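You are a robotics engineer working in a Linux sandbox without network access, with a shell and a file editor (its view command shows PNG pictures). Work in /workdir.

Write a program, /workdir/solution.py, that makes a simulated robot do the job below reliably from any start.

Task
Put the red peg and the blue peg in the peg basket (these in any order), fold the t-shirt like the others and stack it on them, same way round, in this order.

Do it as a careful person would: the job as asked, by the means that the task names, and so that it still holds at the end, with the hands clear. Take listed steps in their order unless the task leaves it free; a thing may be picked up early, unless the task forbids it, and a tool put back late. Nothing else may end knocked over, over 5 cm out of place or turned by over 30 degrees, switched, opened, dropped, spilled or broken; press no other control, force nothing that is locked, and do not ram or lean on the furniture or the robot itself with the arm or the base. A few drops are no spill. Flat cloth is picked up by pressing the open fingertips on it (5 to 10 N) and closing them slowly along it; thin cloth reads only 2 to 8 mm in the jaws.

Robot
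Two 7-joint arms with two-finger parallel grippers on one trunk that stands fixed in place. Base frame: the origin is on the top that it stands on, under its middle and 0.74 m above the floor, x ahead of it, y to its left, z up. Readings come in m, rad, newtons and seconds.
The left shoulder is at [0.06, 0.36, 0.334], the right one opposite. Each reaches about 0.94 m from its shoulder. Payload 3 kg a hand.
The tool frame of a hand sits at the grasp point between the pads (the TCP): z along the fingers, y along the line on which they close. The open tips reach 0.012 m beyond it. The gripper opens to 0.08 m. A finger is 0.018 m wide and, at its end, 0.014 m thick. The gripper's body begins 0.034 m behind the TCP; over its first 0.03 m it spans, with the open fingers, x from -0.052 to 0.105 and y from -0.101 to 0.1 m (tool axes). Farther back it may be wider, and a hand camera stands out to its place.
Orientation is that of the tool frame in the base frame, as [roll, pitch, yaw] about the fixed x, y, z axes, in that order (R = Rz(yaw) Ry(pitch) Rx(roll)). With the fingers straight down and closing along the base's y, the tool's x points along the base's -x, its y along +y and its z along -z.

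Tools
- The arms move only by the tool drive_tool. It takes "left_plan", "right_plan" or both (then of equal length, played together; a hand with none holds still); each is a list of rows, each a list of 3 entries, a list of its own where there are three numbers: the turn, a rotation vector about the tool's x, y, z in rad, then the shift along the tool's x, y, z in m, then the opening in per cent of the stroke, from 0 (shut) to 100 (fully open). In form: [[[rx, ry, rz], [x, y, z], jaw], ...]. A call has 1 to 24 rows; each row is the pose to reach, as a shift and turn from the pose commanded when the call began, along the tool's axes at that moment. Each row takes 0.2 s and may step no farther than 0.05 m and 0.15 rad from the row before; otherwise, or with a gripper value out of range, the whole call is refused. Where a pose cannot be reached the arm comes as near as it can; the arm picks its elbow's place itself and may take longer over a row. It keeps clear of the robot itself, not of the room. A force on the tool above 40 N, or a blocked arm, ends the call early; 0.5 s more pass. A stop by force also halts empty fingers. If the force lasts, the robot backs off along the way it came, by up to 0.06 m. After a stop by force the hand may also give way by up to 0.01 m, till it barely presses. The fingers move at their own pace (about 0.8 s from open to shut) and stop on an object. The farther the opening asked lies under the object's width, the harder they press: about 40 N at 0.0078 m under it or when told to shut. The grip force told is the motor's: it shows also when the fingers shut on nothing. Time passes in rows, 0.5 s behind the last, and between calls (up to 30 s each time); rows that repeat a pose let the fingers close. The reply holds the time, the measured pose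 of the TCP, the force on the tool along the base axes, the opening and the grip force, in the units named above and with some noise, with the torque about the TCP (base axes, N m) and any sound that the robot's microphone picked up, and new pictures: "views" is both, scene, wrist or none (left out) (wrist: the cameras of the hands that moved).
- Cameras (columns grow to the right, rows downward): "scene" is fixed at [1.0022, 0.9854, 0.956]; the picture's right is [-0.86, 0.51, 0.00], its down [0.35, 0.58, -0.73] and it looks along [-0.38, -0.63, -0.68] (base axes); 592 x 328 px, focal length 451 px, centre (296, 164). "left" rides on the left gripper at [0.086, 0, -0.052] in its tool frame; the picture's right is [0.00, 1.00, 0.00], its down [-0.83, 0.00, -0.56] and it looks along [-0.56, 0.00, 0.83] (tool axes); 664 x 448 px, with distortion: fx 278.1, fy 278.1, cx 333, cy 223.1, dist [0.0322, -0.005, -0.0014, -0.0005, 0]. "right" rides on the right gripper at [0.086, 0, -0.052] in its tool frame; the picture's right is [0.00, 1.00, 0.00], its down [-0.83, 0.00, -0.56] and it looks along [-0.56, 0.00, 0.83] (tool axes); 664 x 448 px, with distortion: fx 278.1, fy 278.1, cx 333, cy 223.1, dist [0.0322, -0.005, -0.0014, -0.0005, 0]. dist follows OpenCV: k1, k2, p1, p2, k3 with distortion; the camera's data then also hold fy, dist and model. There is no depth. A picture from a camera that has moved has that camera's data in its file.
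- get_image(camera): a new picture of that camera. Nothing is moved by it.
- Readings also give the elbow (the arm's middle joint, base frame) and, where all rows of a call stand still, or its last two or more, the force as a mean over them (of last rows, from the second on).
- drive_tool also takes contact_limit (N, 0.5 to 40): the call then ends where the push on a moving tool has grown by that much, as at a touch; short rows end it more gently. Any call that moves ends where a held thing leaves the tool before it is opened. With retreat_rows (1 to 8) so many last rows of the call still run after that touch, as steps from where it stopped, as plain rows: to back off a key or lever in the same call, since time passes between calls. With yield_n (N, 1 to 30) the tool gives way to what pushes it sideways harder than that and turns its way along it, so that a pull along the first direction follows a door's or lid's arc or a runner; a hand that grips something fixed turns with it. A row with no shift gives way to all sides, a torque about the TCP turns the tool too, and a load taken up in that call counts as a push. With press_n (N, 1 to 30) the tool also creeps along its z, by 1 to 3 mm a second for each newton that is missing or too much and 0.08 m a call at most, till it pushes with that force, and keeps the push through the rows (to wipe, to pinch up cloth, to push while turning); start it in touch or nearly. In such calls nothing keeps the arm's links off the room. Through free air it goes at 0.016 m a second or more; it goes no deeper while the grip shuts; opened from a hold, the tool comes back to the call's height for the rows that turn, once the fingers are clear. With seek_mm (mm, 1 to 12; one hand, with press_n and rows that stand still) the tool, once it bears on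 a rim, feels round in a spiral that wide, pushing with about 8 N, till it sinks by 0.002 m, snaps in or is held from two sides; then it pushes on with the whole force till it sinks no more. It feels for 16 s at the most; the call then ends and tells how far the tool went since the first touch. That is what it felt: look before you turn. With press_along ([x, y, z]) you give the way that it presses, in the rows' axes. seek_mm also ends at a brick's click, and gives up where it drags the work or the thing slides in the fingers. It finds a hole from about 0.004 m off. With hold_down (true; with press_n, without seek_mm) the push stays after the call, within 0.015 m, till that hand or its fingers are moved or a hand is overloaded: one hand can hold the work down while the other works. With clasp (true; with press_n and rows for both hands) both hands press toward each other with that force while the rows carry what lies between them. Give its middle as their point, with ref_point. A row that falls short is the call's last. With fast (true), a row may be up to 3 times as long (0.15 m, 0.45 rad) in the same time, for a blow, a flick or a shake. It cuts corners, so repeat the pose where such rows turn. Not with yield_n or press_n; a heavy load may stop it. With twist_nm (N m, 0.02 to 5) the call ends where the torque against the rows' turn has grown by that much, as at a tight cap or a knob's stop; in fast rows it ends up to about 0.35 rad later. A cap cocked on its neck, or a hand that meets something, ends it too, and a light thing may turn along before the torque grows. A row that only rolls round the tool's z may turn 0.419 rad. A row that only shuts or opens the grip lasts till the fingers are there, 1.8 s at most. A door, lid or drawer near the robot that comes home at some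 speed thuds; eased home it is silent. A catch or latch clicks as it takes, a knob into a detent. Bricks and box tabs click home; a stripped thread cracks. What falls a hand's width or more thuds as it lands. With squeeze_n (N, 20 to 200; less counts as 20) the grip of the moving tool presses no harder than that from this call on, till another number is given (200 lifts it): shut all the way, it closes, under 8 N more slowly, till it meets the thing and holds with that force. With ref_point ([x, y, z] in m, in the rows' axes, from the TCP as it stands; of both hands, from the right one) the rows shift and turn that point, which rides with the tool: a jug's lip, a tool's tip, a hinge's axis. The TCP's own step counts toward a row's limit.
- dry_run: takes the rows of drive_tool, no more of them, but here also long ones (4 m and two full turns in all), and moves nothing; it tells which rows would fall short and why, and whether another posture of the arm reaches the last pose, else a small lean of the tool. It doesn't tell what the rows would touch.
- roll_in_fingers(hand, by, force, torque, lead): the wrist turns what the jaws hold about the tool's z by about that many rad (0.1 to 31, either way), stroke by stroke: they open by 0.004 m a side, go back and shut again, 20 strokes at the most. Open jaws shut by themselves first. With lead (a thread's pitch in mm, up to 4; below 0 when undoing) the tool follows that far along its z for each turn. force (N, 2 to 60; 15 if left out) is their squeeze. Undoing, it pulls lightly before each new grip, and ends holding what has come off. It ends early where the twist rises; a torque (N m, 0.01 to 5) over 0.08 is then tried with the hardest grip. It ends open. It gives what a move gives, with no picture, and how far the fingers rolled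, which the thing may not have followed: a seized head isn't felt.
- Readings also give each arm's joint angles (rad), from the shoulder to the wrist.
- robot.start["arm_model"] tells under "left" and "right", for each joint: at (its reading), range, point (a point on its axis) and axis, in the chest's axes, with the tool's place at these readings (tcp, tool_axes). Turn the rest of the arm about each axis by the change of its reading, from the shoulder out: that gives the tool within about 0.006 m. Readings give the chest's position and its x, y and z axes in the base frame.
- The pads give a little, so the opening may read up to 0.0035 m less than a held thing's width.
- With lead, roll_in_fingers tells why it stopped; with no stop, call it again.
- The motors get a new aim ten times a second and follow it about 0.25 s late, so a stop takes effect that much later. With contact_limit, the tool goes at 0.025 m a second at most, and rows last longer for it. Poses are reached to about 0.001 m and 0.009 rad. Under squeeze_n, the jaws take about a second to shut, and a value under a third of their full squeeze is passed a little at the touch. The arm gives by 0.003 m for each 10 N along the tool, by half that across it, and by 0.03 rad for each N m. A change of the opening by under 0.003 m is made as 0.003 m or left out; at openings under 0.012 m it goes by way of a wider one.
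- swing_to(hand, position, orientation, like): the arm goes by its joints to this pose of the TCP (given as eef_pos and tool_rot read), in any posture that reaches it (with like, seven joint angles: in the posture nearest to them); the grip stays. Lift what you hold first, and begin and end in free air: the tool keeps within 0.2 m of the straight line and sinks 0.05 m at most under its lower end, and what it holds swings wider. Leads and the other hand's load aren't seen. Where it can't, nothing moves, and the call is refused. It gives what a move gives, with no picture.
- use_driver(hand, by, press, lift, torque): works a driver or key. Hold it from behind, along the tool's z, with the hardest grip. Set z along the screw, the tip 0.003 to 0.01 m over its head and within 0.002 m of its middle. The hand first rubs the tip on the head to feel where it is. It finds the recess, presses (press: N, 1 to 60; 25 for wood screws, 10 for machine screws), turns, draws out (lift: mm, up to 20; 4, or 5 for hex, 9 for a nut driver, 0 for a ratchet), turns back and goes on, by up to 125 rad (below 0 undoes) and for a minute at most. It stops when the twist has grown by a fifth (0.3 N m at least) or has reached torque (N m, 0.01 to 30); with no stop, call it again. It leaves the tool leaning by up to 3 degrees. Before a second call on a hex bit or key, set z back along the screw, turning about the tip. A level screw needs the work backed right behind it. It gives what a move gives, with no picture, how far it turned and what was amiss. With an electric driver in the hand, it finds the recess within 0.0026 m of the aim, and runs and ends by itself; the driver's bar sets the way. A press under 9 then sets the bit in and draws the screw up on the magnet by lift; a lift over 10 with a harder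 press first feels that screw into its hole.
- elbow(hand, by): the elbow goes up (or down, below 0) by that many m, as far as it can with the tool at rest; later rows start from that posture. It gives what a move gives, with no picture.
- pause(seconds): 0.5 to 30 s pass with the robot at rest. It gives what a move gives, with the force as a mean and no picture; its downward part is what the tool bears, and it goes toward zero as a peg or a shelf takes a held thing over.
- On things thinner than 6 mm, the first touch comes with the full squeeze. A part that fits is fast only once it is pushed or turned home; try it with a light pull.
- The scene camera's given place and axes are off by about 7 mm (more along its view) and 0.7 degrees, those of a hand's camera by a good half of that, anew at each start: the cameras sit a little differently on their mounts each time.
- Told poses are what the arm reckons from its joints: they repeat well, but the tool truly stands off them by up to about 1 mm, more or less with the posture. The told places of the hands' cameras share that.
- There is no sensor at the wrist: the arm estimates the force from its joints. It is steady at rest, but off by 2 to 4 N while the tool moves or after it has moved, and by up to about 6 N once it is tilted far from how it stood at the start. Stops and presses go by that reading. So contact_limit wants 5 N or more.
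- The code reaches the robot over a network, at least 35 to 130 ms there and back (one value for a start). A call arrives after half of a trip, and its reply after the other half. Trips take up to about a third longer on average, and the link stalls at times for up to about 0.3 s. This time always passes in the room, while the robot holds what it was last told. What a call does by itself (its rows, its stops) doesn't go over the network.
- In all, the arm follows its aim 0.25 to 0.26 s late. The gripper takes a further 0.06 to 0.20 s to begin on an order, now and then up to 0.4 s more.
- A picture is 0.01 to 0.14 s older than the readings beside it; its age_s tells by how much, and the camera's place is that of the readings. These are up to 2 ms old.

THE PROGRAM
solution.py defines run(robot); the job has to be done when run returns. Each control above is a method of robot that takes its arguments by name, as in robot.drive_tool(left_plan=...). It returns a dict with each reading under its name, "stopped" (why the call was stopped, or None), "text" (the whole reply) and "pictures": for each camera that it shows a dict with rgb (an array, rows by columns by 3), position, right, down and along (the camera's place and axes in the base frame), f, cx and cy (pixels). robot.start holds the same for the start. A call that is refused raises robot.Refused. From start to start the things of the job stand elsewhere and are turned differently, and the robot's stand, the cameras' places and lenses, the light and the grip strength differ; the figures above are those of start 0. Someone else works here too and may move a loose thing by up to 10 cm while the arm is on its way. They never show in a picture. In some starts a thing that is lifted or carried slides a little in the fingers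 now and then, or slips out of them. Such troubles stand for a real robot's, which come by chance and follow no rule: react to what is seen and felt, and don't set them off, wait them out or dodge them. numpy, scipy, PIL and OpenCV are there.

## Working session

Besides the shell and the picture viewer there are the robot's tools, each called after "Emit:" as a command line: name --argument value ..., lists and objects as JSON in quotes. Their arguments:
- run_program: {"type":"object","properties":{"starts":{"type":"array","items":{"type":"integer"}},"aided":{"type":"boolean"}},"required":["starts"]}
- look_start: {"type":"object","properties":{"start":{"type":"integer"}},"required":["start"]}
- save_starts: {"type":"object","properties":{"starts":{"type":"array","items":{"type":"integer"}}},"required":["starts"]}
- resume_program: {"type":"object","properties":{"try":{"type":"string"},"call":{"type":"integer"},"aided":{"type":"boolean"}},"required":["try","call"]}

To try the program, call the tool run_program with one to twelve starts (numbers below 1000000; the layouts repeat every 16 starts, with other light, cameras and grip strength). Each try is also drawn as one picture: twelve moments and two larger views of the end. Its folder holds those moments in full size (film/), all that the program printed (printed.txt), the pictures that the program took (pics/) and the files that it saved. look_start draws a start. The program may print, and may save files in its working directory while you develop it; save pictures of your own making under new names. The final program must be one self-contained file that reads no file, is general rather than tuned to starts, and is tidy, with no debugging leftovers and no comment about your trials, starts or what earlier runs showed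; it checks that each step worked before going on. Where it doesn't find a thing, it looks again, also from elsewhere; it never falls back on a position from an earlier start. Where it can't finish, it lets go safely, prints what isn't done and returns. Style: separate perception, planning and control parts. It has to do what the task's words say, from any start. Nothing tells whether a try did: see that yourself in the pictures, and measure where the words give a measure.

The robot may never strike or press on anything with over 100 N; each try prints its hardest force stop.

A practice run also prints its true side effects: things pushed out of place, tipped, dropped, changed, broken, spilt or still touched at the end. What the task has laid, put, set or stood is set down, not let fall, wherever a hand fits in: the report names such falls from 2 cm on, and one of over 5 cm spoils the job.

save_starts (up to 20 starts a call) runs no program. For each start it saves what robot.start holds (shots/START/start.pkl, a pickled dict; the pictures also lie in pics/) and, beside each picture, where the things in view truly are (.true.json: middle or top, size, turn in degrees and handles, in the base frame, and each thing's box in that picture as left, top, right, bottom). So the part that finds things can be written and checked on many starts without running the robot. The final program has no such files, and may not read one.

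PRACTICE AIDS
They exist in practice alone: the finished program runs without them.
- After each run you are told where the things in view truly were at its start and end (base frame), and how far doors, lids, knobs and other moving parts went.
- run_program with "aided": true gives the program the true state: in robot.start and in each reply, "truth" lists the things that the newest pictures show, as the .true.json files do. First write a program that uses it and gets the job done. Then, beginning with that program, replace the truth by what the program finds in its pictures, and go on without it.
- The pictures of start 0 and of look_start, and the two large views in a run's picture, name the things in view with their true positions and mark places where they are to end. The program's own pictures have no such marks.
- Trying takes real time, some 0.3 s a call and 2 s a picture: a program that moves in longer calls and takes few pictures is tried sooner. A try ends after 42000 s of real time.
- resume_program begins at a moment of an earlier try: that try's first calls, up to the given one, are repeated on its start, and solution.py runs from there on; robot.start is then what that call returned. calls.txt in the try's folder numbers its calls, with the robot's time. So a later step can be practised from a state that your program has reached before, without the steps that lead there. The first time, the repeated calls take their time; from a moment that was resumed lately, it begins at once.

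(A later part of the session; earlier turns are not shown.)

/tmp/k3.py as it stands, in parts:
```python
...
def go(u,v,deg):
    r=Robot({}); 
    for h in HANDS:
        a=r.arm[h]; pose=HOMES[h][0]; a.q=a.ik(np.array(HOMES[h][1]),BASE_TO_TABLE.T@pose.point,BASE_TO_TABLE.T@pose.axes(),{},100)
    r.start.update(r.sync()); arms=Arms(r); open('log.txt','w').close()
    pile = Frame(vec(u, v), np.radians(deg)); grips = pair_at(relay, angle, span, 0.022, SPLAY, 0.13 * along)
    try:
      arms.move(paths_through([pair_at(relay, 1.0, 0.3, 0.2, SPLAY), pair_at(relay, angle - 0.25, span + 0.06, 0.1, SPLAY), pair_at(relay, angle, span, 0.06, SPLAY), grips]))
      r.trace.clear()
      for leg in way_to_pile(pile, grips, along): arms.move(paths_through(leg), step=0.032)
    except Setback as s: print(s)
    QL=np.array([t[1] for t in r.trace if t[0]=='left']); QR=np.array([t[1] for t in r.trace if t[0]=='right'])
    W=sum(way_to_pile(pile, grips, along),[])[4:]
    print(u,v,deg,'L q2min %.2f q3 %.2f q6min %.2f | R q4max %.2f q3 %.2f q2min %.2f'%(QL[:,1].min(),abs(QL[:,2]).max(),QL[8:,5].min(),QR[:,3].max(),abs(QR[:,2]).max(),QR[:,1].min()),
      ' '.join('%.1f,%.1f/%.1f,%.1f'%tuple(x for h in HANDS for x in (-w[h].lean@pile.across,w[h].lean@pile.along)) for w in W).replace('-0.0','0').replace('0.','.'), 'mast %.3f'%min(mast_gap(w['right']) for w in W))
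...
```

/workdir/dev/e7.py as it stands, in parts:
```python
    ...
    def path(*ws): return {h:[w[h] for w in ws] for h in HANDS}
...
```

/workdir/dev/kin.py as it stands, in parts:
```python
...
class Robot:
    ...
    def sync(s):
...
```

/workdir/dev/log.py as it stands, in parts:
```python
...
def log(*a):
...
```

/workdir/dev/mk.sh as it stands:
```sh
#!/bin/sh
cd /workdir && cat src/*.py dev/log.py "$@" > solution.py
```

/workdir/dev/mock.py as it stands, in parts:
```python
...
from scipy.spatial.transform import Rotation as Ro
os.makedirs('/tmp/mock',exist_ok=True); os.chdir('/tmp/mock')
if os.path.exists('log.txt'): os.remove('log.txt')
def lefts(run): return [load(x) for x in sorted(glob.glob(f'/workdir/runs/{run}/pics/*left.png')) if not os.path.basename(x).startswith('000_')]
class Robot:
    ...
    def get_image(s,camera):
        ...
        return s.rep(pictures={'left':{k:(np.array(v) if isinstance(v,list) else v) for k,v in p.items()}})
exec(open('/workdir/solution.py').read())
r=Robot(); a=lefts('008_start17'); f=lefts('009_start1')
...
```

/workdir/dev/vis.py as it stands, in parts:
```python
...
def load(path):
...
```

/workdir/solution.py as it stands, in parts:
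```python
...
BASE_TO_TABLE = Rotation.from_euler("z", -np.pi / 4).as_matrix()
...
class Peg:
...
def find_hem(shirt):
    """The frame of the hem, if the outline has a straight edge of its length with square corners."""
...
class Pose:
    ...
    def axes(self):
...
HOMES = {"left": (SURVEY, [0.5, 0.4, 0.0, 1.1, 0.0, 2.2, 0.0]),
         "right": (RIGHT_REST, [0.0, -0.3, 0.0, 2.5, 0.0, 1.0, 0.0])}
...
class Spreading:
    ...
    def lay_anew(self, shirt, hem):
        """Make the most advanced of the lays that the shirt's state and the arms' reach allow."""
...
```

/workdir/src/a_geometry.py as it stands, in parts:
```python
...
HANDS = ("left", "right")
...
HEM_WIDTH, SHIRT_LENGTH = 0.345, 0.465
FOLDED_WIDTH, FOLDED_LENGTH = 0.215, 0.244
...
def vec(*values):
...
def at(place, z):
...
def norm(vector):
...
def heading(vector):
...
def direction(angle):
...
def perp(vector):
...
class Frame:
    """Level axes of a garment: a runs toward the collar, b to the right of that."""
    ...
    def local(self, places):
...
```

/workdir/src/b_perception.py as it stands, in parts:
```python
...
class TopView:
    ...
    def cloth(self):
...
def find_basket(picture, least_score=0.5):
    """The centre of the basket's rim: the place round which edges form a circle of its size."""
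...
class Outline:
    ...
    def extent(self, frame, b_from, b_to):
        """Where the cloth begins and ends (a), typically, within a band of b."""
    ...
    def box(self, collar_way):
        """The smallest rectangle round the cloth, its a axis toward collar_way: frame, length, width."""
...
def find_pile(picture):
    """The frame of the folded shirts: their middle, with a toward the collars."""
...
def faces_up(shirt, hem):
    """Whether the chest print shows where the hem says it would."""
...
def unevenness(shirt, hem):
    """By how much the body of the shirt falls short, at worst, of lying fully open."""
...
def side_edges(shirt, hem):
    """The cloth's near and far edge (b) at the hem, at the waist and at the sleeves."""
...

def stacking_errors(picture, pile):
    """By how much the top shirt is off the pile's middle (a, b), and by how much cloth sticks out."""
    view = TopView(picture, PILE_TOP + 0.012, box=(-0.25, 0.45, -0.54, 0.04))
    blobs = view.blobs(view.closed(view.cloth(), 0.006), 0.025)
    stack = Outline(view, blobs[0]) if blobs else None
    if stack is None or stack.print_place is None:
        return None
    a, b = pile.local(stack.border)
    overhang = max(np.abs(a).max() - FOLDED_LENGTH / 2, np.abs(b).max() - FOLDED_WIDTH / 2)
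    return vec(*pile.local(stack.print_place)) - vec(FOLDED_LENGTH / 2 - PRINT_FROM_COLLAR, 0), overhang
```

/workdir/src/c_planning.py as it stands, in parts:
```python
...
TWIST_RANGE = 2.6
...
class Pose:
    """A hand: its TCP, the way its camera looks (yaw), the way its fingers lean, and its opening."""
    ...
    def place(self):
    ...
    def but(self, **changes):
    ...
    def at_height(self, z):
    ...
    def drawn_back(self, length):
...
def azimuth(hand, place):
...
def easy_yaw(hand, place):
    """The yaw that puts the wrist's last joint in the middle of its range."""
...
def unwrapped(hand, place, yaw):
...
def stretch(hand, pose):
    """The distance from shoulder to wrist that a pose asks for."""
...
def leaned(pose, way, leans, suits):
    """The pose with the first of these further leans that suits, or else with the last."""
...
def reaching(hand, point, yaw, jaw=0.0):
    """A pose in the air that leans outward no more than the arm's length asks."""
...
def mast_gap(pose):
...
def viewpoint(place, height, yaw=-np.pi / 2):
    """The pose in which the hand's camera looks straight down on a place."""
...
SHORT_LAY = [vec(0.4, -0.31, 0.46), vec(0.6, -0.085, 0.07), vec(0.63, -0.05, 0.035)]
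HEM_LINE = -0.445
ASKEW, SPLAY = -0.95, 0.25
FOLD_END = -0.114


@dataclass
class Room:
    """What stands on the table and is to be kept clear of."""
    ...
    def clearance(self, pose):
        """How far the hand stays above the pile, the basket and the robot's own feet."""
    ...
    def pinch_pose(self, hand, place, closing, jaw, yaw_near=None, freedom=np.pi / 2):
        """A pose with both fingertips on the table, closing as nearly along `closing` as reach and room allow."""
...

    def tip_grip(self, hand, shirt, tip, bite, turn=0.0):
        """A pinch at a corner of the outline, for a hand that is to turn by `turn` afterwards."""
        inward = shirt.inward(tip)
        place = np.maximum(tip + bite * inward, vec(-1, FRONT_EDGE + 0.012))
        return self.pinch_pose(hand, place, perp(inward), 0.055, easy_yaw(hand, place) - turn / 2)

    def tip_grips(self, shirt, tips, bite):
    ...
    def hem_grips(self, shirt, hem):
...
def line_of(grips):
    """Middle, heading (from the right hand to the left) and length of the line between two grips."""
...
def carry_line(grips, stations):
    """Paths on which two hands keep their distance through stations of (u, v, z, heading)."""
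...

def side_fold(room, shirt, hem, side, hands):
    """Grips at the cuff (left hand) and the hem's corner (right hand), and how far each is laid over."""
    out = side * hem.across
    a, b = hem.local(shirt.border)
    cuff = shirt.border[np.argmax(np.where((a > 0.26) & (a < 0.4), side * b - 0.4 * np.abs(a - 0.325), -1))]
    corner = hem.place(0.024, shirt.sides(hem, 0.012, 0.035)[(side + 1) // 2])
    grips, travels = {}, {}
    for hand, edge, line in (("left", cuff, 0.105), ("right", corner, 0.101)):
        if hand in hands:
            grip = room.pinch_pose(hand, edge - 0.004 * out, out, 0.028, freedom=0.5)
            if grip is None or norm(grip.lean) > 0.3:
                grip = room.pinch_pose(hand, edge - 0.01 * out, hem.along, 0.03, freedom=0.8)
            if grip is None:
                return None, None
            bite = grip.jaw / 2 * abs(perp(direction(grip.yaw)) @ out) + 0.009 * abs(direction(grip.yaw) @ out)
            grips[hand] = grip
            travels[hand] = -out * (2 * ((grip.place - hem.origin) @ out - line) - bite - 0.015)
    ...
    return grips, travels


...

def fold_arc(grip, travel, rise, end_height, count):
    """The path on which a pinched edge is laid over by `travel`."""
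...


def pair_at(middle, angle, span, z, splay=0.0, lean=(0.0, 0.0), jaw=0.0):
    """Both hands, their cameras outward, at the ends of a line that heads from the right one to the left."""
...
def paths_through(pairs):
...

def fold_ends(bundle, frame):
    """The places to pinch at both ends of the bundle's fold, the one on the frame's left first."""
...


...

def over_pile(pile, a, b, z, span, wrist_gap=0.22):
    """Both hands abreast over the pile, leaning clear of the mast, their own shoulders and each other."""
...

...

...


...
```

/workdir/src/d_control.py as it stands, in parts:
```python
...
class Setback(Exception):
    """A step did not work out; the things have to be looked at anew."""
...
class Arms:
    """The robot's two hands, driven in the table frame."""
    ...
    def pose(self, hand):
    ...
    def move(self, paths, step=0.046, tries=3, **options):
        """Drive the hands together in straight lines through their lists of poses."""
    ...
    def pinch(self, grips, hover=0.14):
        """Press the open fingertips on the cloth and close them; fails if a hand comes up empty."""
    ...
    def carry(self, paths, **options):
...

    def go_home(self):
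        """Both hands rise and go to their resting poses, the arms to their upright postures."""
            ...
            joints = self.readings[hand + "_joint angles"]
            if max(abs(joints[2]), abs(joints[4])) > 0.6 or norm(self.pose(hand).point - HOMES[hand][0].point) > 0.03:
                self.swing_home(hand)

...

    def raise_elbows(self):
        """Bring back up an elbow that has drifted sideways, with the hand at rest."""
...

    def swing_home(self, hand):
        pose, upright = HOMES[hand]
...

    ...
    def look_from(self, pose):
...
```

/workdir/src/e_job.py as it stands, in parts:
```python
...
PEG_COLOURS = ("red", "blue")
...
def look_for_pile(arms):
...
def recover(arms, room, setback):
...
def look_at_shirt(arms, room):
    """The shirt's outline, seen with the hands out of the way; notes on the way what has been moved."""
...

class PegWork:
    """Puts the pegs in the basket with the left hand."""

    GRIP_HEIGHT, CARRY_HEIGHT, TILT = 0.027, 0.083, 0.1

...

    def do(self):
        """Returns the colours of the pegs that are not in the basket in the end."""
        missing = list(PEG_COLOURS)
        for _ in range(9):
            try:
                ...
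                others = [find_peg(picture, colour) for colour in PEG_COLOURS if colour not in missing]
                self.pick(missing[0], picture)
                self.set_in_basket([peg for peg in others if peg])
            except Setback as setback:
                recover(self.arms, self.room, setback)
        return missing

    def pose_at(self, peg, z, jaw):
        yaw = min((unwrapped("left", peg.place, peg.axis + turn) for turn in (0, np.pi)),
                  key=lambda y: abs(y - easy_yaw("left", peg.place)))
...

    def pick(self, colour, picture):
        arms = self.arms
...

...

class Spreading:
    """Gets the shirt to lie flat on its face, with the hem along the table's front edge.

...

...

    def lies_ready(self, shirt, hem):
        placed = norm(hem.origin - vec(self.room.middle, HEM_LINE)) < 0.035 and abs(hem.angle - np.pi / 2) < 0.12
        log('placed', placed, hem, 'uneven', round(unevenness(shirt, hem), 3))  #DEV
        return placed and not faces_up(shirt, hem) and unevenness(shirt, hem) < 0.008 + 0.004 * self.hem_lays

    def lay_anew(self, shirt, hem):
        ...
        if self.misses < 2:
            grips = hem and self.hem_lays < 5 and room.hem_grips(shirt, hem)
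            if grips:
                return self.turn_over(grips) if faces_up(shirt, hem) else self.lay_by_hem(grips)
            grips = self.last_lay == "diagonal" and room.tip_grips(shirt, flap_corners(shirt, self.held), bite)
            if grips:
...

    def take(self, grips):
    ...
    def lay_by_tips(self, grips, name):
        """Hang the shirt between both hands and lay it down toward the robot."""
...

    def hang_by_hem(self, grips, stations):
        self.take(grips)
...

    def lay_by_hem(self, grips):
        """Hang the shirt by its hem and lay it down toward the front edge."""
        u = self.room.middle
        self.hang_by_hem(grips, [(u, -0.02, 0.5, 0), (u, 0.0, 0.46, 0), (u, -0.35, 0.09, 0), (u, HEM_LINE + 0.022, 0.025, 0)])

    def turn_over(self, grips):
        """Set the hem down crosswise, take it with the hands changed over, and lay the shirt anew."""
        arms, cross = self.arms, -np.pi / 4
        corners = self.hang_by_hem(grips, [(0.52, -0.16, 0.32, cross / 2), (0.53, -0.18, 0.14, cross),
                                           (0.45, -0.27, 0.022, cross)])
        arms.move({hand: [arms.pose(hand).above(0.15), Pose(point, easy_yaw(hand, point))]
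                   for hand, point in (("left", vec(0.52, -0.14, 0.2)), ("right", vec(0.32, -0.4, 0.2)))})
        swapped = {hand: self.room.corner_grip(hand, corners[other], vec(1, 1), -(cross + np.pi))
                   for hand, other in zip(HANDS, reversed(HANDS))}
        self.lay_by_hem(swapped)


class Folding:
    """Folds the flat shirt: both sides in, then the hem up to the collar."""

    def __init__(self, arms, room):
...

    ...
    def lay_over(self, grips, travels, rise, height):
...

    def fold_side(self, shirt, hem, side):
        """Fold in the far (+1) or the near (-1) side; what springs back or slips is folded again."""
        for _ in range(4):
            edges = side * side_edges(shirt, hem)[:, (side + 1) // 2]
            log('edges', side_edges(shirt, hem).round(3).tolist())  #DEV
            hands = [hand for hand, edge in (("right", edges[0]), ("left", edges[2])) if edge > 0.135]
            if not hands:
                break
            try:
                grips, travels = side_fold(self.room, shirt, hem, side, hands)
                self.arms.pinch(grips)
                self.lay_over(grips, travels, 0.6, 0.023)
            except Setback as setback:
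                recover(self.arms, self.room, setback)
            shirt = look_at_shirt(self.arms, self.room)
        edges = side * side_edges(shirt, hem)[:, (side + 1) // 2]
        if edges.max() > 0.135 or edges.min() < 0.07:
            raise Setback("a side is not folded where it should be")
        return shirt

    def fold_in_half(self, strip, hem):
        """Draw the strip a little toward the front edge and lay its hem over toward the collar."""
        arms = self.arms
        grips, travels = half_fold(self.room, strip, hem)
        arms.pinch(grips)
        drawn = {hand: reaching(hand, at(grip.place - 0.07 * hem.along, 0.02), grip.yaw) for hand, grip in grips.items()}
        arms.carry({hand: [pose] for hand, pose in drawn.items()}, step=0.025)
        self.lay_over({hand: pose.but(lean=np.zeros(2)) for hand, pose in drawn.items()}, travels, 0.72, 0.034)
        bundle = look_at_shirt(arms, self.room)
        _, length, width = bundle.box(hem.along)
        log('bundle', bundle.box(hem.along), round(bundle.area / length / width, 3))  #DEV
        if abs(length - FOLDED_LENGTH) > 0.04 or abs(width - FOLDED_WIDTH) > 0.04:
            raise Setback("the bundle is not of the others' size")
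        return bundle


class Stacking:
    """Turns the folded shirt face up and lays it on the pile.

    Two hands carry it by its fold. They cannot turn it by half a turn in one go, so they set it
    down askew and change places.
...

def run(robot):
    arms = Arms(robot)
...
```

```bash
cd /workdir && python - <<'E'
s=open('src/c_planning.py').read()
i=s.index('def over_pile')
s=s[:i]+'''def over_pile(pile, a, b, z, span, trail=0.0):
    """Both hands abreast over the pile, leaning alike and so that the right one clears mast and shoulder."""
    def pair(lean):
        return pair_at(pile.place(a, b), pile.angle - np.pi / 2, span, z, lean=lean)

    def cost(lean):
        right = pair(lean)["right"]
        cramped = 4 * max(0.055 - mast_gap(right), 0) + max(0.25 - stretch("right", right), 0)
        return norm(lean - trail * pile.along + 0.3 * pile.across) + 20 * cramped

    return pair(min((back * pile.along - aside * pile.across for back in LEANS[LEANS < 0.7 - 0.6 * trail] for aside in LEANS), key=cost))


def wrists_apart(pile, pair):
    """The left hand leans away from its shoulder and from the right hand, lest its elbow swing round."""
    left, right = pair["left"], pair["right"]
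    left = left.but(lean=left.lean @ pile.across * pile.across)
    left = leaned(left, pile.along, LEANS, lambda pose: stretch("left", pose) > 0.4)
    return dict(pair, left=leaned(left, -pile.across, LEANS, lambda pose: norm(pose.wrist - right.wrist) > 0.22))


def grip_shift(pile):
    """How far the hands hold the bundle off its middle, where the pile is very near the right shoulder."""
    return float(np.clip(0.225 - stretch("right", over_pile(pile, FOLD_END, 0, 0.073, 0.16, 0.4)["right"]), 0, 0.02))


def way_to_pile(pile, grips, along):
    """The way on which two hands lift the bundle by its fold, turn it, and lay it on the pile collar first."""
    middle, angle, span = line_of(grips)
    b = grip_shift(pile)
    lift = [pair_at(middle + 0.02 * along, angle - 0.1, span, 0.08, SPLAY), pair_at(middle + 0.06 * along, 1.7, span, 0.2, SPLAY),
            pair_at(vec(0.44, -0.23), 1.3, span, 0.32, SPLAY), pair_at(vec(0.33, -0.21), 0.7, span, 0.34, SPLAY)]
    high = [wrists_apart(pile, over_pile(pile, a, b + aside, z, span)) for a, aside, z in (
        (0.08, 0.07, 0.34), (0.115, 0, 0.33), (0.115, 0, 0.295), (0.07, 0, 0.25), (0.02, 0, 0.2), (-0.025, 0, 0.155))]
    low = [over_pile(pile, -0.07, b, 0.11, span, 0.3), over_pile(pile, FOLD_END, b, 0.073, span, 0.4)]
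    return [lift[:3], lift[3:] + high[:1], high[1:3], high[3:], low]


'''
s=s.replace('FOLD_END = -0.114\n','FOLD_END = -0.114\nLEANS = np.arange(0, 0.66, 0.05)\n')
open('src/c_planning.py','w').write(s)
E
sed -i 's/W=sum(way_to_pile(pile, grips, along),\[\])\[4:\]/W=sum(way_to_pile(pile, grips, along),[])[4:]; print(round(grip_shift(pile),3),end=" ")/' /tmp/k3.py
sh dev/mk.sh && time python /tmp/k3.py; sh dev/mk.sh dev/r4.py
```

```text
0.0 0.131 -0.261 81 L q2min -0.58 q3 0.38 q6min 0.44 | R q4max 2.92 q3 0.57 q2min -0.63 .7,.0/.3,.0 .6,.2/.3,.0 .6,.3/.3,.0 .6,.2/.3,.0 .7,.0/.3,.0 .7,0/.4,0 .4,.3/.4,.3 .3,.4/.3,.4 mast 0.071
0.0 0.115 -0.27 103 L q2min -0.58 q3 0.38 q6min 0.44 | R q4max 2.93 q3 0.51 q2min -0.85 .6,.4/.3,.0 .5,.5/.3,.0 .5,.6/.3,.0 .6,.5/.3,.0 .7,.3/.4,.0 .7,.1/.4,.0 .3,.3/.3,.3 .3,.4/.3,.4 mast 0.075
0.0 0.093 -0.249 84 L q2min -0.58 q3 0.38 q6min 0.44 | R q4max 2.94 q3 0.57 q2min -0.75 .7,.1/.3,.0 .8,.4/.4,.4 .8,.4/.4,.4 .6,.3/.3,.0 .8,.2/.4,0 .8,.0/.5,.0 .5,.4/.5,.4 .4,.4/.4,.4 mast 0.056
0.02 0.034 -0.256 65 L q2min -0.58 q3 0.38 q6min 0.44 | R q4max 3.04 q3 0.60 q2min -0.84 .7,.0/.3,0 .7,.0/.3,0 .7,.1/.3,0 .7,.0/.3,0 1.1,.0/.7,.0 1.1,.0/.7,.0 .7,.0/.7,.0 .6,.5/.6,.5 mast 0.056
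0.0 0.075 -0.268 90 L q2min -0.58 q3 0.38 q6min 0.44 | R q4max 2.93 q3 0.52 q2min -0.92 .6,.2/.3,.0 .6,.3/.3,.1 .6,.4/.3,.1 .7,.3/.4,.0 .9,.2/.5,.0 1.0,.0/.6,.0 .5,.4/.5,.4 .4,.5/.4,.5 mast 0.056
0.008 0.068 -0.245 65 L q2min -0.58 q3 0.38 q6min 0.44 | R q4max 3.01 q3 0.60 q2min -0.78 .7,.0/.3,0 .7,.1/.3,.1 .7,.2/.3,.1 .6,.1/.3,0 .8,.0/.5,.0 1.1,.0/.7,.0 .7,.0/.7,.0 .6,.5/.6,.5 mast 0.056
0.0 0.113 -0.24 94 L q2min -0.58 q3 0.38 q6min 0.44 | R q4max 2.92 q3 0.57 q2min -0.78 .6,.3/.3,.0 .7,.5/.3,.4 .6,.6/.3,.4 .5,.4/.3,.0 .6,.3/.3,.0 .8,.1/.4,0 .3,.3/.3,.3 .3,.4/.3,.4 mast 0.055
0.0 0.127 -0.268 66 L q2min -0.58 q3 0.38 q6min 0.44 | R q4max 2.92 q3 0.58 q2min -0.55 .7,0/.3,0 .7,0/.3,0 .7,.1/.3,0 .7,0/.3,0 .7,0/.3,0 .8,.0/.4,0 .6,.3/.6,.3 .5,.5/.5,.5 mast 0.073
0.0 0.06 -0.24 105 L q2min -0.58 q3 0.38 q6min 0.44 | R q4max 2.94 q3 0.56 q2min -1.18 .5,.6/.3,.0 .4,.5/.2,.1 .5,.7/.3,.1 .6,.7/.4,0 .8,.6/.6,0 1.0,.4/.6,.1 .5,.4/.5,.4 .3,.4/.3,.4 mast 0.053
0.0 0.036 -0.245 85 L q2min -0.58 q3 0.38 q6min 0.44 | R q4max 3.01 q3 0.54 q2min -0.87 .6,.2/.3,.0 .9,.4/.6,.6 1.1,.6/.7,.5 .8,.3/.5,.0 1.1,.2/.7,0 1.1,0/.7,0 .7,.5/.7,.5 .6,.4/.6,.4 mast 0.055
0.0 0.04 -0.28 68 L q2min -0.58 q3 0.38 q6min 0.44 | R q4max 3.04 q3 0.52 q2min -0.87 .7,.0/.3,0 .7,.0/.4,.1 .8,.1/.4,.1 .7,.0/.4,.0 1.1,.0/.7,.0 1.1,.0/.7,.0 .6,.5/.6,.5 .6,.5/.6,.5 mast 0.057
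0.0 0.04 -0.27 105 L q2min -0.58 q3 0.38 q6min 0.44 | R q4max 2.94 q3 0.52 q2min -1.17 .6,.4/.3,.0 .6,.5/.3,.0 .5,.6/.4,.0 .8,.6/.6,0 1.1,.5/.7,.2 1.1,.2/.7,.2 .5,.4/.5,.4 .3,.4/.3,.4 mast 0.086
real	0m6.216s
user	0m5.925s
sys	0m0.180s
```

Emit:
resume_program --try "010_start10" --call 7

```text
start 10: the program ran to its end; ended at 377 s after 134 calls; force stops 0; side effects: none; picture: runs/027_start10/film.png
truly, at the start (base frame, m): red peg middle [0.763, 0.289, 0.018], turned 29.0 degrees; peg basket top [0.708, 0.425, 0.015], turned -146.0 degrees; blue peg middle [0.813, 0.323, 0.018], turned 38.0 degrees; yellow t-shirt middle [0.446, 0.119, 0.035], its own corners (two of the hem, then the upper outer ends) [[0.5, 0.059, 0.002], [0.434, 0.1, 0.001], [0.504, 0.201, 0.001], [0.438, 0.025, 0.003]], the middle of its top edge [0.419, 0.221, 0.002], 17% lying open; peg basket middle [0.708, 0.425, 0.033], turned -146.0 degrees
truly, at the end (base frame, m): red peg middle [0.763, 0.289, 0.018], turned 29.0 degrees; peg basket top [0.708, 0.425, 0.015], turned -146.0 degrees; blue peg middle [0.813, 0.323, 0.018], turned 38.0 degrees; yellow t-shirt middle [0.521, 0.681, 0.034], its own corners (two of the hem, then the upper outer ends) [[0.563, 0.746, 0.002], [0.538, 0.69, 0.031], [0.459, 0.706, 0.001], [0.588, 0.682, 0.005]], the middle of its top edge [0.432, 0.657, 0.002], 15% lying open
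truly, parts that move: second window handle turns from 0 (shut) to 90 (open) degrees: 0 at the start, 0 to 0 on the way, 0 at the end
0.034 -0.256 65 mast [0.29, 0.232, 0.16, 0.056] 0.0/0.2 -0.1/0.5 -0.0/0.6 0.1/0.4 0.8/1.0 end [[0.5,1.3,0.8,1.1],[-0.7,-0.0,1.0,3.0]]
home 2
0.131 -0.261 81 mast [0.27, 0.253, 0.17, 0.069] -0.2/0.2 -0.5/0.5 -0.4/0.6 -0.3/0.5 0.6/0.2 end [[0.4,0.9,0.6,1.6],[0.2,0.0,0.2,2.9]]
home 1
0.115 -0.27 103 mast [0.29, 0.171, 0.17, 0.075] -0.1/0.3 -0.2/0.5 -0.1/0.5 -0.1/0.4 0.6/0.2 end [[0.3,0.7,0.6,1.8],[0.2,0.1,0.2,2.7]]
home 1
0.093 -0.249 84 mast [0.29, 0.222, 0.19, 0.056] -0.0/0.2 -0.2/0.5 -0.2/0.4 -0.1/0.5 0.6/0.2 end [[0.4,0.9,0.6,1.6],[0.2,0.0,0.2,2.9]]
home 1
0.075 -0.268 90 mast [0.29, 0.175, 0.18, 0.057] -0.1/0.3 -0.2/0.5 -0.1/0.5 -0.1/0.5 0.7/0.2 end [[0.4,0.9,0.7,1.6],[0.1,0.0,0.2,2.9]]
home 1
0.068 -0.245 65 mast [0.28, 0.239, 0.18, 0.057] -0.1/0.2 -0.3/0.5 -0.2/0.6 -0.1/0.5 0.9/0.2 end [[0.4,1.2,0.9,1.3],[0.1,0.0,0.2,3.0]]
home 1
0.113 -0.24 94 mast [0.3, 0.201, 0.18, 0.056] -0.1/0.2 -0.2/0.5 -0.2/0.4 -0.1/0.6 0.5/0.3 end [[0.4,0.7,0.5,1.9],[0.2,0.0,0.3,2.8]]
home 1
0.127 -0.268 66 mast [0.29, 0.289, 0.18, 0.074] -0.0/0.3 -0.2/0.5 -0.2/0.6 -0.1/0.5 0.6/0.1 end [[0.5,1.1,0.6,1.2],[0.2,0.0,0.1,2.9]]
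home 1
0.06 -0.24 105 mast [0.25, 0.106, 0.16, 0.053] -0.0/0.2 -0.1/0.5 0.0/0.5 -0.0/0.5 0.6/0.2 end [[0.4,0.7,0.6,2.0],[0.2,0.0,0.2,2.9]]
home 1
0.036 -0.245 85 mast [0.26, 0.186, 0.18, 0.055] -0.1/0.2 -0.2/0.5 -0.3/0.3 -0.2/0.5 0.2/0.2 end [[0.7,0.8,0.2,1.7],[0.2,0.0,0.2,2.9]]
home 1
0.04 -0.28 68 mast [0.26, 0.225, 0.2, 0.057] -0.1/0.3 -0.2/0.5 -0.2/0.5 -0.1/0.4 0.2/0.7 end [[0.9,1.1,0.2,1.0],[-0.6,0.0,0.7,3.0]]
home 1
0.04 -0.27 105 mast [0.25, 0.108, 0.16, 0.086] -0.1/0.3 -0.1/0.5 0.0/0.5 -0.1/0.4 0.5/0.1 end [[0.4,0.7,0.5,1.9],[0.1,-0.0,0.1,2.9]]
home 1
```

```bash
cd /workdir && python - <<'E'
s=open('src/c_planning.py').read()
i=s.index('def side_fold'); j=s.index('def fold_arc')
s=s[:i]+'''def side_grip(room, shirt, hem, side, hand, part):
    """A pinch across the shirt's side edge, at its cuff or at the hem's corner."""
    out, edge = side * hem.across, side_point(shirt, hem, side, part)
    grip = room.pinch_pose(hand, edge - 0.004 * out, out, 0.028, freedom=0.5)
    if grip is None or norm(grip.lean) > 0.3:
        grip = room.pinch_pose(hand, edge - 0.01 * out, hem.along, 0.03, freedom=0.8)
    log('side', side, hand, part, np.round(hem.local(edge), 3), grip and (round(grip.yaw, 2), grip.lean.round(2)))  #DEV
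    return grip


def side_travel(grip, hem, side, part):
    """How far a pinched side edge is laid over, so that the fold comes to lie at the pile's width."""
    out = side * hem.across
    a, b = hem.local(grip.place)
    bite = grip.jaw / 2 * abs(perp(direction(grip.yaw)) @ out) + 0.009 * abs(direction(grip.yaw) @ out)
    if part == "cuff":
        return hem.place(a, side * (2 * 0.105 + bite + 0.015) - b) - grip.place
    return hem.place(0.024, side * (2 * 0.099 + bite + 0.015 - (HEM_WIDTH / 2 - 0.004))) - grip.place


def half_fold(strip, hem):
    """Grips at both corners of the strip's hem, and how far they are laid over to end under the collar."""
    left, right = edge_ends(strip, hem)
    grips = pinch_pair(left, right, hem.along, 0.0, 0.08)
    sideways = strip.sides(hem, 0.33, 0.41).mean() - hem.local((left + right) / 2)[1]
    goal = strip.extent(hem, -0.07, 0.07)[1] - 0.042
    return grips, {hand: (goal - hem.local(grip.place)[0]) * hem.along + sideways * hem.across for hand, grip in grips.items()}


'''+s[j:]
i=s.index('def fold_ends'); j=s.index('def over_pile')
s=s[:i]+'''def edge_ends(cloth, frame, shift=0.0):
    """The places to pinch at both ends of the edge that lies farthest from the collar, by rising b."""
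    edge = cloth.extent(frame, -0.05, 0.05)[0]
    sides = cloth.sides(frame, edge + 0.02, edge + 0.06)
    reach = max(np.ptp(sides) / 2 - 0.025 - abs(shift) / 4, 0.078)
    return [frame.place(cloth.extent(frame, b - 0.008, b + 0.008)[0] + 0.005, b)
            for b in (sides.mean() + shift - reach, sides.mean() + shift + reach)]


def pinch_pair(right, left, along, splay, roll):
    """Grips at the edge of a thick layer, rolled so that the outer fingers reach the table."""
    height = 0.0115 + 0.027 * roll + 0.006 * splay
    return pair_at((left + right) / 2, heading(left - right), norm(left - right), height, splay, roll * along, 0.04)


'''+s[j:]
s=s.replace('''    left, right = edge_ends(strip, hem)
    grips = pinch_pair(left, right, hem.along, 0.0, 0.08)''','''    right, left = edge_ends(strip, hem)
    grips = pinch_pair(right, left, hem.along, 0.0, 0.08)''')
s=s.replace('''    def tip_grip(self''','''    def peg_grip(self, peg):
        """The left hand across a peg, leaning outward only as far as its reach asks."""
        def option(turn):
            yaw = unwrapped("left", peg.place, peg.axis + turn)
            return leaned(Pose(at(peg.place, 0.025), yaw, -0.1 * direction(yaw), 0.04), direction(azimuth("left", peg.place)),
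                          np.arange(0, 0.5, 0.02), lambda pose: stretch("left", pose) < 0.695)

        def cost(pose):
            twist = abs(pose.yaw - easy_yaw("left", peg.place))
            camera_low = max(pose.lean @ direction(pose.yaw), 0)
            return twist + 20 * (twist > TWIST_RANGE) + 10 * camera_low + 5 * (self.clearance(pose) < 0)

        return min(map(option, (0, np.pi)), key=cost)

    def tip_grip(self''')
s=s.replace('''def fold_arc''','''def page_turn(room, grips):
    """Paths on which the near side edge is lifted and laid down on the far side, like a book's page."""
    stations = {"right": [(-0.08, -0.42, 0.15), (-0.03, -0.43, 0.42), (-0.15, -0.44, 0.42), (-0.16, -0.43, 0.36),
                          (0.11, -0.41, 0.08), (0.15, -0.41, 0.035)],
                "left": [(-0.11, -0.13, 0.18), (-0.03, -0.14, 0.49), (-0.13, -0.15, 0.49), (-0.14, -0.14, 0.43),
                         (0.15, -0.11, 0.12), (0.2, -0.11, 0.045)]}
    return {hand: [reaching(hand, vec(room.middle + u, v, z), grip.yaw) for u, v, z in stations[hand]]
            for hand, grip in grips.items()}


def fold_arc''')
open('src/c_planning.py','w').write(s)

s=open('src/b_perception.py').read()
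s=s.replace('''def stacking_errors''','''def side_point(shirt, hem, side, part):
    """The point of the far (+1) or near (-1) edge at the cuff, or just above the hem's corner."""
    a, b = hem.local(shirt.border)
    if part == "cuff":
        return shirt.border[np.argmax(np.where((a > 0.26) & (a < 0.4), side * b - 0.4 * np.abs(a - 0.325), -1))]
    corner = a[np.argmax(side * b - 1.5 * a)]
    return hem.place(corner + 0.022, shirt.sides(hem, corner + 0.01, corner + 0.033)[(side + 1) // 2])


def stacking_errors''')
open('src/b_perception.py','w').write(s)

s=open('src/d_control.py').read()
i=s.index('    def raise_elbows'); j=s.index('    def swing_home')
s=s[:i]+s[j:]
s=s.replace("def go_home(self):","def go_home(self, drift=0.6):").replace("abs(joints[4])) > 0.6 or","abs(joints[4])) > drift or")
open('src/d_control.py','w').write(s)

s=open('src/e_job.py').read()
# pegs
i=s.index('class PegWork'); j=s.index('class Spreading')
p=s[i:j]
p=p.replace("GRIP_HEIGHT, CARRY_HEIGHT, TILT = 0.027, 0.083, 0.1","GRIP_HEIGHT, CARRY_HEIGHT = 0.027, 0.083")
p=p.replace('''        missing = list(PEG_COLOURS)
        for _ in range(9):''','''        missing, misses = list(PEG_COLOURS), 0
        for _ in range(9):''').replace("self.pick(missing[0], picture)","self.pick(missing[misses // 2 % len(missing)], picture)")
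p=p.replace('''            except Setback as setback:
                recover''','''            except Setback as setback:
                misses += 1
                recover''')
a=p.index("        yaw = min((unwrapped"); b=p.index("    def pick")
p=p[:a]+"        return self.room.peg_grip(peg).at_height(z).but(jaw=jaw)\n\n"+p[b:]
s=s[:i]+p+s[j:]
# spreading
s=s.replace('''    def lies_ready(self, shirt, hem):
        placed = norm(hem.origin - vec(self.room.middle, HEM_LINE)) < 0.035 and abs(hem.angle - np.pi / 2) < 0.12
        log('placed', placed, hem, 'uneven', round(unevenness(shirt, hem), 3))  #DEV
        return placed and not faces_up(shirt, hem) and unevenness(shirt, hem) < 0.008 + 0.004 * self.hem_lays
''','''    def in_place(self, hem):
        return norm(hem.origin - vec(self.room.middle, HEM_LINE)) < 0.035 and abs(hem.angle - np.pi / 2) < 0.12

    def lies_ready(self, shirt, hem):
        log('placed', self.in_place(hem), hem, 'uneven', round(unevenness(shirt, hem), 3), 'up', faces_up(shirt, hem))  #DEV
        return self.in_place(hem) and not faces_up(shirt, hem) and unevenness(shirt, hem) < 0.009 + 0.003 * self.hem_lays
''')
s=s.replace('''            grips = hem and self.hem_lays < 5 and room.hem_grips(shirt, hem)
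            if grips:
                return self.turn_over(grips) if faces_up(shirt, hem) else self.lay_by_hem(grips)
''','''            if hem and self.last_lay == "hem" and self.in_place(hem):
                if faces_up(shirt, hem):
                    return self.turn_over(shirt, hem)
                cuffs = [side_point(shirt, hem, side, "cuff") for side in (1, -1)]
                grips = self.hem_lays in (2, 4) and room.tip_grips(shirt, cuffs, bite)
                if grips:
                    return self.lay_by_tips(grips, "sleeves")
            grips = hem and self.hem_lays < 5 and room.hem_grips(shirt, hem)
            if grips:
                return self.lay_by_hem(grips)
''')
i=s.index('    def hang_by_hem'); j=s.index('class Folding')
s=s[:i]+'''    def lay_by_hem(self, grips):
        """Hang the shirt by its hem and lay it down toward the front edge."""
        self.take(grips)
        self.hem_lays += 1
        (u0, v0), angle, _ = line_of(grips)
        u, v = self.room.middle, -0.12 - 0.06 * abs(angle)
        self.arms.carry(carry_line(grips, [((u + u0) / 2, (v + v0) / 2, 0.3, angle), (u, v, 0.49, 0.6 * angle), (u, -0.02, 0.5, 0),
                                           (u, 0.0, 0.46, 0), (u, -0.35, 0.09, 0), (u, HEM_LINE + 0.022, 0.025, 0)]))
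        self.arms.grip(HANDS, 0.03)
        self.last_lay = "hem"

    def turn_over(self, shirt, hem):
        grips = {hand: side_grip(self.room, shirt, hem, -1, hand, part) for hand, part in NEAR_SIDE.items()}
        self.take(grips)
        self.arms.carry(page_turn(self.room, grips))
        self.arms.grip(HANDS, 0.03)
        self.last_lay, self.hem_lays = "page", 0


'''+s[j:]
i=s.index('    def fold_side'); j=s.index('def run(robot)')
s=s[:i]+'''    def fold_side(self, shirt, hem, side):
        """Fold in the far (+1) or the near (-1) side; what springs back or slips is folded again."""
        for _ in range(5):
            edges = side * side_edges(shirt, hem)[:, (side + 1) // 2]
            log('edges', side_edges(shirt, hem).round(3).tolist())  #DEV
            loose = [part for part, edge in (("cuff", edges[2]), ("corner", edges[0])) if edge > 0.132]
            if not loose:
                break
            parts = {"left": loose[0]} if side > 0 else {hand: part for hand, part in NEAR_SIDE.items() if part in loose}
            try:
                grips = {hand: side_grip(self.room, shirt, hem, side, hand, part) for hand, part in parts.items()}
                self.arms.pinch(grips)
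                self.lay_over(grips, {hand: side_travel(grips[hand], hem, side, part) for hand, part in parts.items()}, 0.6, 0.023)
            except Setback as setback:
                recover(self.arms, self.room, setback)
            shirt = look_at_shirt(self.arms, self.room)
        edges = side * side_edges(shirt, hem)[:, (side + 1) // 2]
        if edges.max() > 0.135 or edges.min() < 0.07:
            raise Setback("a side is not folded where it should be")
        return shirt

    def fold_in_half(self, strip, hem):
        """Draw the strip a little toward the front edge and lay its hem over toward the collar."""
        arms = self.arms
        grips, travels = half_fold(strip, hem)
        arms.pinch(grips)
        drawn = {hand: reaching(hand, at(grip.place - 0.07 * hem.along, 0.02), grip.yaw) for hand, grip in grips.items()}
        arms.carry(paths_through([drawn]), step=0.025)
        self.lay_over({hand: pose.but(lean=np.zeros(2)) for hand, pose in drawn.items()}, travels, 0.72, 0.034)
        bundle = look_at_shirt(arms, self.room)
        _, length, width = bundle.box(hem.along)
        log('bundle', bundle.box(hem.along), round(bundle.area / length / width, 3))  #DEV
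        if abs(length - FOLDED_LENGTH) > 0.04 or abs(width - FOLDED_WIDTH) > 0.04:
            raise Setback("the bundle is not of the others' size")
        return bundle


class Stacking:
    """Turns the folded shirt face up and lays it on the pile.

    Two hands carry it by its fold. They cannot turn it by half a turn in one go, so they first slide
    it askew on the table and change places.
    """

    def __init__(self, arms, room):
        self.arms, self.room = arms, room

    def do(self):
        arms, room = self.arms, self.room
        room.pile = look_for_pile(arms)[1]
        self.set_askew(look_at_shirt(arms, room))
        self.lay_on_pile(look_at_shirt(arms, room))
        errors = stacking_errors(arms.look_from(viewpoint(room.pile.origin + vec(0.02, 0), 0.42)), room.pile)
        log('stacked', errors)  #DEV
        arms.look_from(Pose(at(room.pile.origin + vec(0.2, -0.03), 0.16), -np.pi, 0.2 * direction(np.pi)))  #DEV

    def set_askew(self, bundle):
        arms = self.arms
        frame = bundle.box(vec(0, 1))[0]
        grips = pinch_pair(*edge_ends(bundle, frame), frame.along, 0.0, 0.13)
        arms.pinch(grips)
        middle, angle, span = line_of(grips)
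        along, relay = direction(ASKEW + np.pi / 2), vec(self.room.middle - 0.035, -0.27)
        arms.carry(paths_through([pair_at(middle, angle, span, 0.04), pair_at(relay + 0.01 * along, ASKEW, span, 0.04, SPLAY),
                                  pair_at(relay, ASKEW, span, 0.025, SPLAY)]), step=0.03)
        arms.grip(HANDS, 0.016)
        arms.move(paths_through([pair_at(relay, ASKEW, span, 0.05, SPLAY, jaw=0.016),
                                 pair_at(relay, ASKEW / 2, span + 0.1, 0.15, jaw=0.016)]))

    def lay_on_pile(self, bundle):
        arms, pile = self.arms, self.room.pile
        frame = bundle.box(direction(ASKEW + np.pi / 2))[0]
        log('askew', bundle.box(frame.along))  #DEV
        left, right = edge_ends(bundle, frame, -grip_shift(pile))
        grips = pinch_pair(right, left, frame.along, SPLAY, 0.13)
        middle, angle, span = line_of(grips)
        arms.go_home(drift=0.35)
        arms.move(paths_through([pair_at(middle, 1.0, 0.3, 0.2, SPLAY, jaw=0.04),
                                 pair_at(middle, angle - 0.25, span + 0.06, 0.1, SPLAY, jaw=0.04)]))
        arms.pinch(grips, hover=0.06)
        for leg in way_to_pile(pile, grips, frame.along):
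            arms.carry(paths_through(leg), step=0.032)
            arms.robot.get_image(camera='scene')  #DEV
        arms.grip(HANDS, 0.016)
        arms.move({hand: [arms.pose(hand).drawn_back(0.05)] for hand in HANDS}, step=0.025)
        arms.go_home()


def fold_and_stack(arms, room):
    for _ in range(1):
        try:
            shirt, hem = Spreading(arms, room).do()
            log('flat')  #DEV
            Folding(arms, room).do(shirt, hem)
            Stacking(arms, room).do()
            return True
        except Setback as setback:
            recover(arms, room, setback)
    return False


'''+s[j:]
open('src/e_job.py','w').write(s)
s=open('src/c_planning.py').read()
s=s.replace('HEM_LINE = -0.445\n','HEM_LINE = -0.445\nNEAR_SIDE = {"left": "cuff", "right": "corner"}\n')
open('src/c_planning.py','w').write(s)
E
cat > dev/r3.py <<'E'
ROOMS = {43: ([-0.0015, 0.002, -0.0067, -0.0103, -0.0044, 0.0068], (0.12008, -0.26916), 1.17776, (0.7644, -0.1609)),
         35: ([-0.0028, 0.004, 0.0026, -0.0022, 0.0022, -0.0006], (0.03835, -0.25855), 1.10432, (0.7507, -0.1873)),
         44: ([-0.0016, -0.0023, -0.004, 0.0001, 0.0053, 0.0005], (0.08352, -0.26228), 1.46014, (0.815, -0.1823)),
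         36: ([0.0024, 0.0001, -0.0027, -0.0045, 0.0057, -0.0096], (0.06095, -0.272), 1.57089, (0.7917, -0.2163))}
def resumed(robot):
    arms = Arms(robot); pic = robot.start['pictures']['left']; pile = find_pile(pic); basket = find_basket(pic)
    key = min(ROOMS, key=lambda k: (norm(basket - ROOMS[k][3]) if basket is not None else 0) + (norm(pile.origin - ROOMS[k][1]) if pile else 0))
    m, o, a, b = ROOMS[key]; arms.mount = np.array(m); log('resumed', key)
    return key, arms, Room(Frame(vec(*o), a), vec(*b))
def run(robot):
    key, arms, room = resumed(robot)
    try: Stacking(arms, room).do()
    except Setback as s:
        arms.robot.get_image(camera='scene'); recover(arms, room, s); look_at_shirt(arms, room)
E
cat /tmp/m0.py | head -30; sed -n 1,12p /tmp/m.py
```

```text
src=open('/workdir/dev/mock.py').read()
exec(src[:src.index("r=Robot()")])
r=Robot(); r.seq=lefts('013_start43')[:1]; run(r)
src=open('/workdir/dev/mock.py').read()
exec(src[:src.index("r=Robot()")])
for run_,n in (('013_start43','164'),('013_start44','148'),('013_start35','149')):
    r=Robot(); p=load(glob.glob(f'/workdir/runs/{run_}/pics/{n}_left.png')[0]); p={k:(np.array(v) if isinstance(v,list) else v) for k,v in p.items()}
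    r.start['pictures']={'left':p}; r.seq=[p]; run(r)
os.system('grep "^#" log.txt | cut -c1-200')
```

```bash
cd /workdir && cat > dev/km.py <<'E'
# kinematic mock with canned pictures
import sys,re,os,glob,traceback; sys.path.insert(0,'/workdir/dev'); from kin import *; import kin
from vis import load
os.makedirs('/tmp/mock',exist_ok=True); os.chdir('/tmp/mock'); open('log.txt','w').close()
exec(open('/workdir/solution.py').read())
def pic(run,n):
    p=load(sorted(glob.glob(f'/workdir/runs/{run}/pics/{n:03d}_left.png'))[0]); return {k:(np.array(v) if isinstance(v,list) else v) for k,v in p.items()}
def lefts(run): return [int(os.path.basename(x)[:3]) for x in sorted(glob.glob(f'/workdir/runs/{run}/pics/*left.png'))]
class R(kin.Robot):
    seq=[]
    def get_image(s,camera):
        if camera!='left': return s.sync()
        return dict(s.sync(),pictures={'left':s.seq.pop(0) if len(s.seq)>1 else s.seq[0]})
def fresh(*pics):
    r=R({}); r.seq=list(pics)
    for h in HANDS:
        a=r.arm[h]; pose=HOMES[h][0]; a.q=a.ik(np.array(HOMES[h][1]),BASE_TO_TABLE.T@pose.point,BASE_TO_TABLE.T@pose.axes(),{},100)
    r.start.update(r.sync()); r.start['pictures']={'left':pics[0]}; open('log.txt','w').close(); return r
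def report(r):
    for h in HANDS:
        Q=np.array([t[1] for t in r.trace if t[0]==h]); E=[t[2] for t in r.trace if t[0]==h]
        print(h,'min',Q.min(0).round(2),'max',Q.max(0).round(2),'err %.3f'%max(E))
    r.trace.clear()
def notes(): os.system('grep "^#" log.txt | cut -c1-200')
E
sh dev/mk.sh dev/r3.py; cat > /tmp/t1.py <<'E'
exec(open('/workdir/dev/km.py').read())
print(lefts('013_start36')[-12:], lefts('013_start43')[-12:])
r=fresh(pic('013_start36',148)); key,arms,room=resumed(r); sh=look_at_shirt(arms,room); hem=find_hem(sh); sp=Spreading(arms,room); sp.last_lay='hem'; print(sp.lies_ready(sh,hem)); sp.lay_anew(sh,hem); print(sp.last_lay); report(r); os.system('cut -c1-250 log.txt | tail -3'); notes()
r=fresh(pic('013_start43',99)); key,arms,room=resumed(r); sh=look_at_shirt(arms,room); hem=find_hem(sh); sp=Spreading(arms,room); sp.last_lay='hem'; sp.hem_lays=2; sp.lay_anew(sh,hem); print(sp.last_lay); report(r)
r=fresh(*[pic('013_start43',n) for n in (99,99,109,119,130)]); key,arms,room=resumed(r); sh=look_at_shirt(arms,room); hem=find_hem(sh); Folding(arms,room).do(sh,hem); report(r); notes()
for side in (1,-1):
  for part in ('cuff','corner'):
    g=side_grip(room,sh,hem,side,'left' if side>0 or part=='cuff' else 'right',part); print(side,part,g,side_travel(g,hem,side,part))
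for pl,ax in (((0.86,-0.36),0),((0.86,-0.36),0.8),((0.86,-0.36),1.6),((0.86,-0.36),2.3),((0.76,-0.28),0.1),((0.76,-0.28),1.5),((0.76,-0.28),2.2)):
    g=room.peg_grip(Peg(vec(*pl),ax)); print(pl,ax,round(g.yaw-easy_yaw('left',g.place),2),round(g.lean@direction(g.yaw),2),round(g.lean@perp(direction(g.yaw)),2),round(stretch('left',g),3),round(room.clearance(g),3))
E
python /tmp/t1.py
```

```text
[229, 240, 251, 262, 273, 284, 296, 306, 317, 328, 339, 349] [60, 74, 89, 102, 115, 127, 139, 151, 164, 166, 181, 183]Traceback (most recent call last):
  File "/tmp/t1.py", line 3, in <module>
    r=fresh(pic('013_start36',148)); key,arms,room=resumed(r); sh=look_at_shirt(arms,room); hem=find_hem(sh); sp=Spreading(arms,room); sp.last_lay='hem'; print(sp.lies_ready(sh,hem)); sp.lay_anew(sh,hem); print(sp.last_lay); report(r); os.system('cut -c1-250 log.txt | tail -3'); notes()
            ~~~^^^^^^^^^^^^^^^^^^^
  File "<string>", line 7, in pic
IndexError: list index out of range
```

```bash
cd /workdir && python - <<'E'
s=open('dev/km.py').read()
s=s.replace('''def pic(run,n):
''','''def pic(run,n):
    calls=[int(l.split()[0]) for l in open(f'/workdir/runs/{run}/log.txt') if 'get_image' in l]
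    n=[x for x in sorted(int(os.path.basename(f)[:3]) for f in glob.glob(f'/workdir/runs/{run}/pics/*.png')) if x][calls.index(n)]
''')
open('dev/km.py','w').write(s)
E
python /tmp/t1.py
```

```text
[229, 240, 251, 262, 273, 284, 296, 306, 317, 328, 339, 349] [60, 74, 89, 102, 115, 127, 139, 151, 164, 166, 181, 183]
FalseTraceback (most recent call last):
  File "/tmp/t1.py", line 3, in <module>
    r=fresh(pic('013_start36',148)); key,arms,room=resumed(r); sh=look_at_shirt(arms,room); hem=find_hem(sh); sp=Spreading(arms,room); sp.last_lay='hem'; print(sp.lies_ready(sh,hem)); sp.lay_anew(sh,hem); print(sp.last_lay); report(r); os.system('cut -c1-250 log.txt | tail -3'); notes()
                                                                                                                                                                                        ~~~~~~~~~~~^^^^^^^^
  File "<string>", line 1116, in lay_anew
  File "<string>", line 1190, in turn_over
  File "<string>", line 875, in carry
  File "<string>", line 839, in move
  File "<string>", line 823, in play
Setback: a hand fell short of its goal
```

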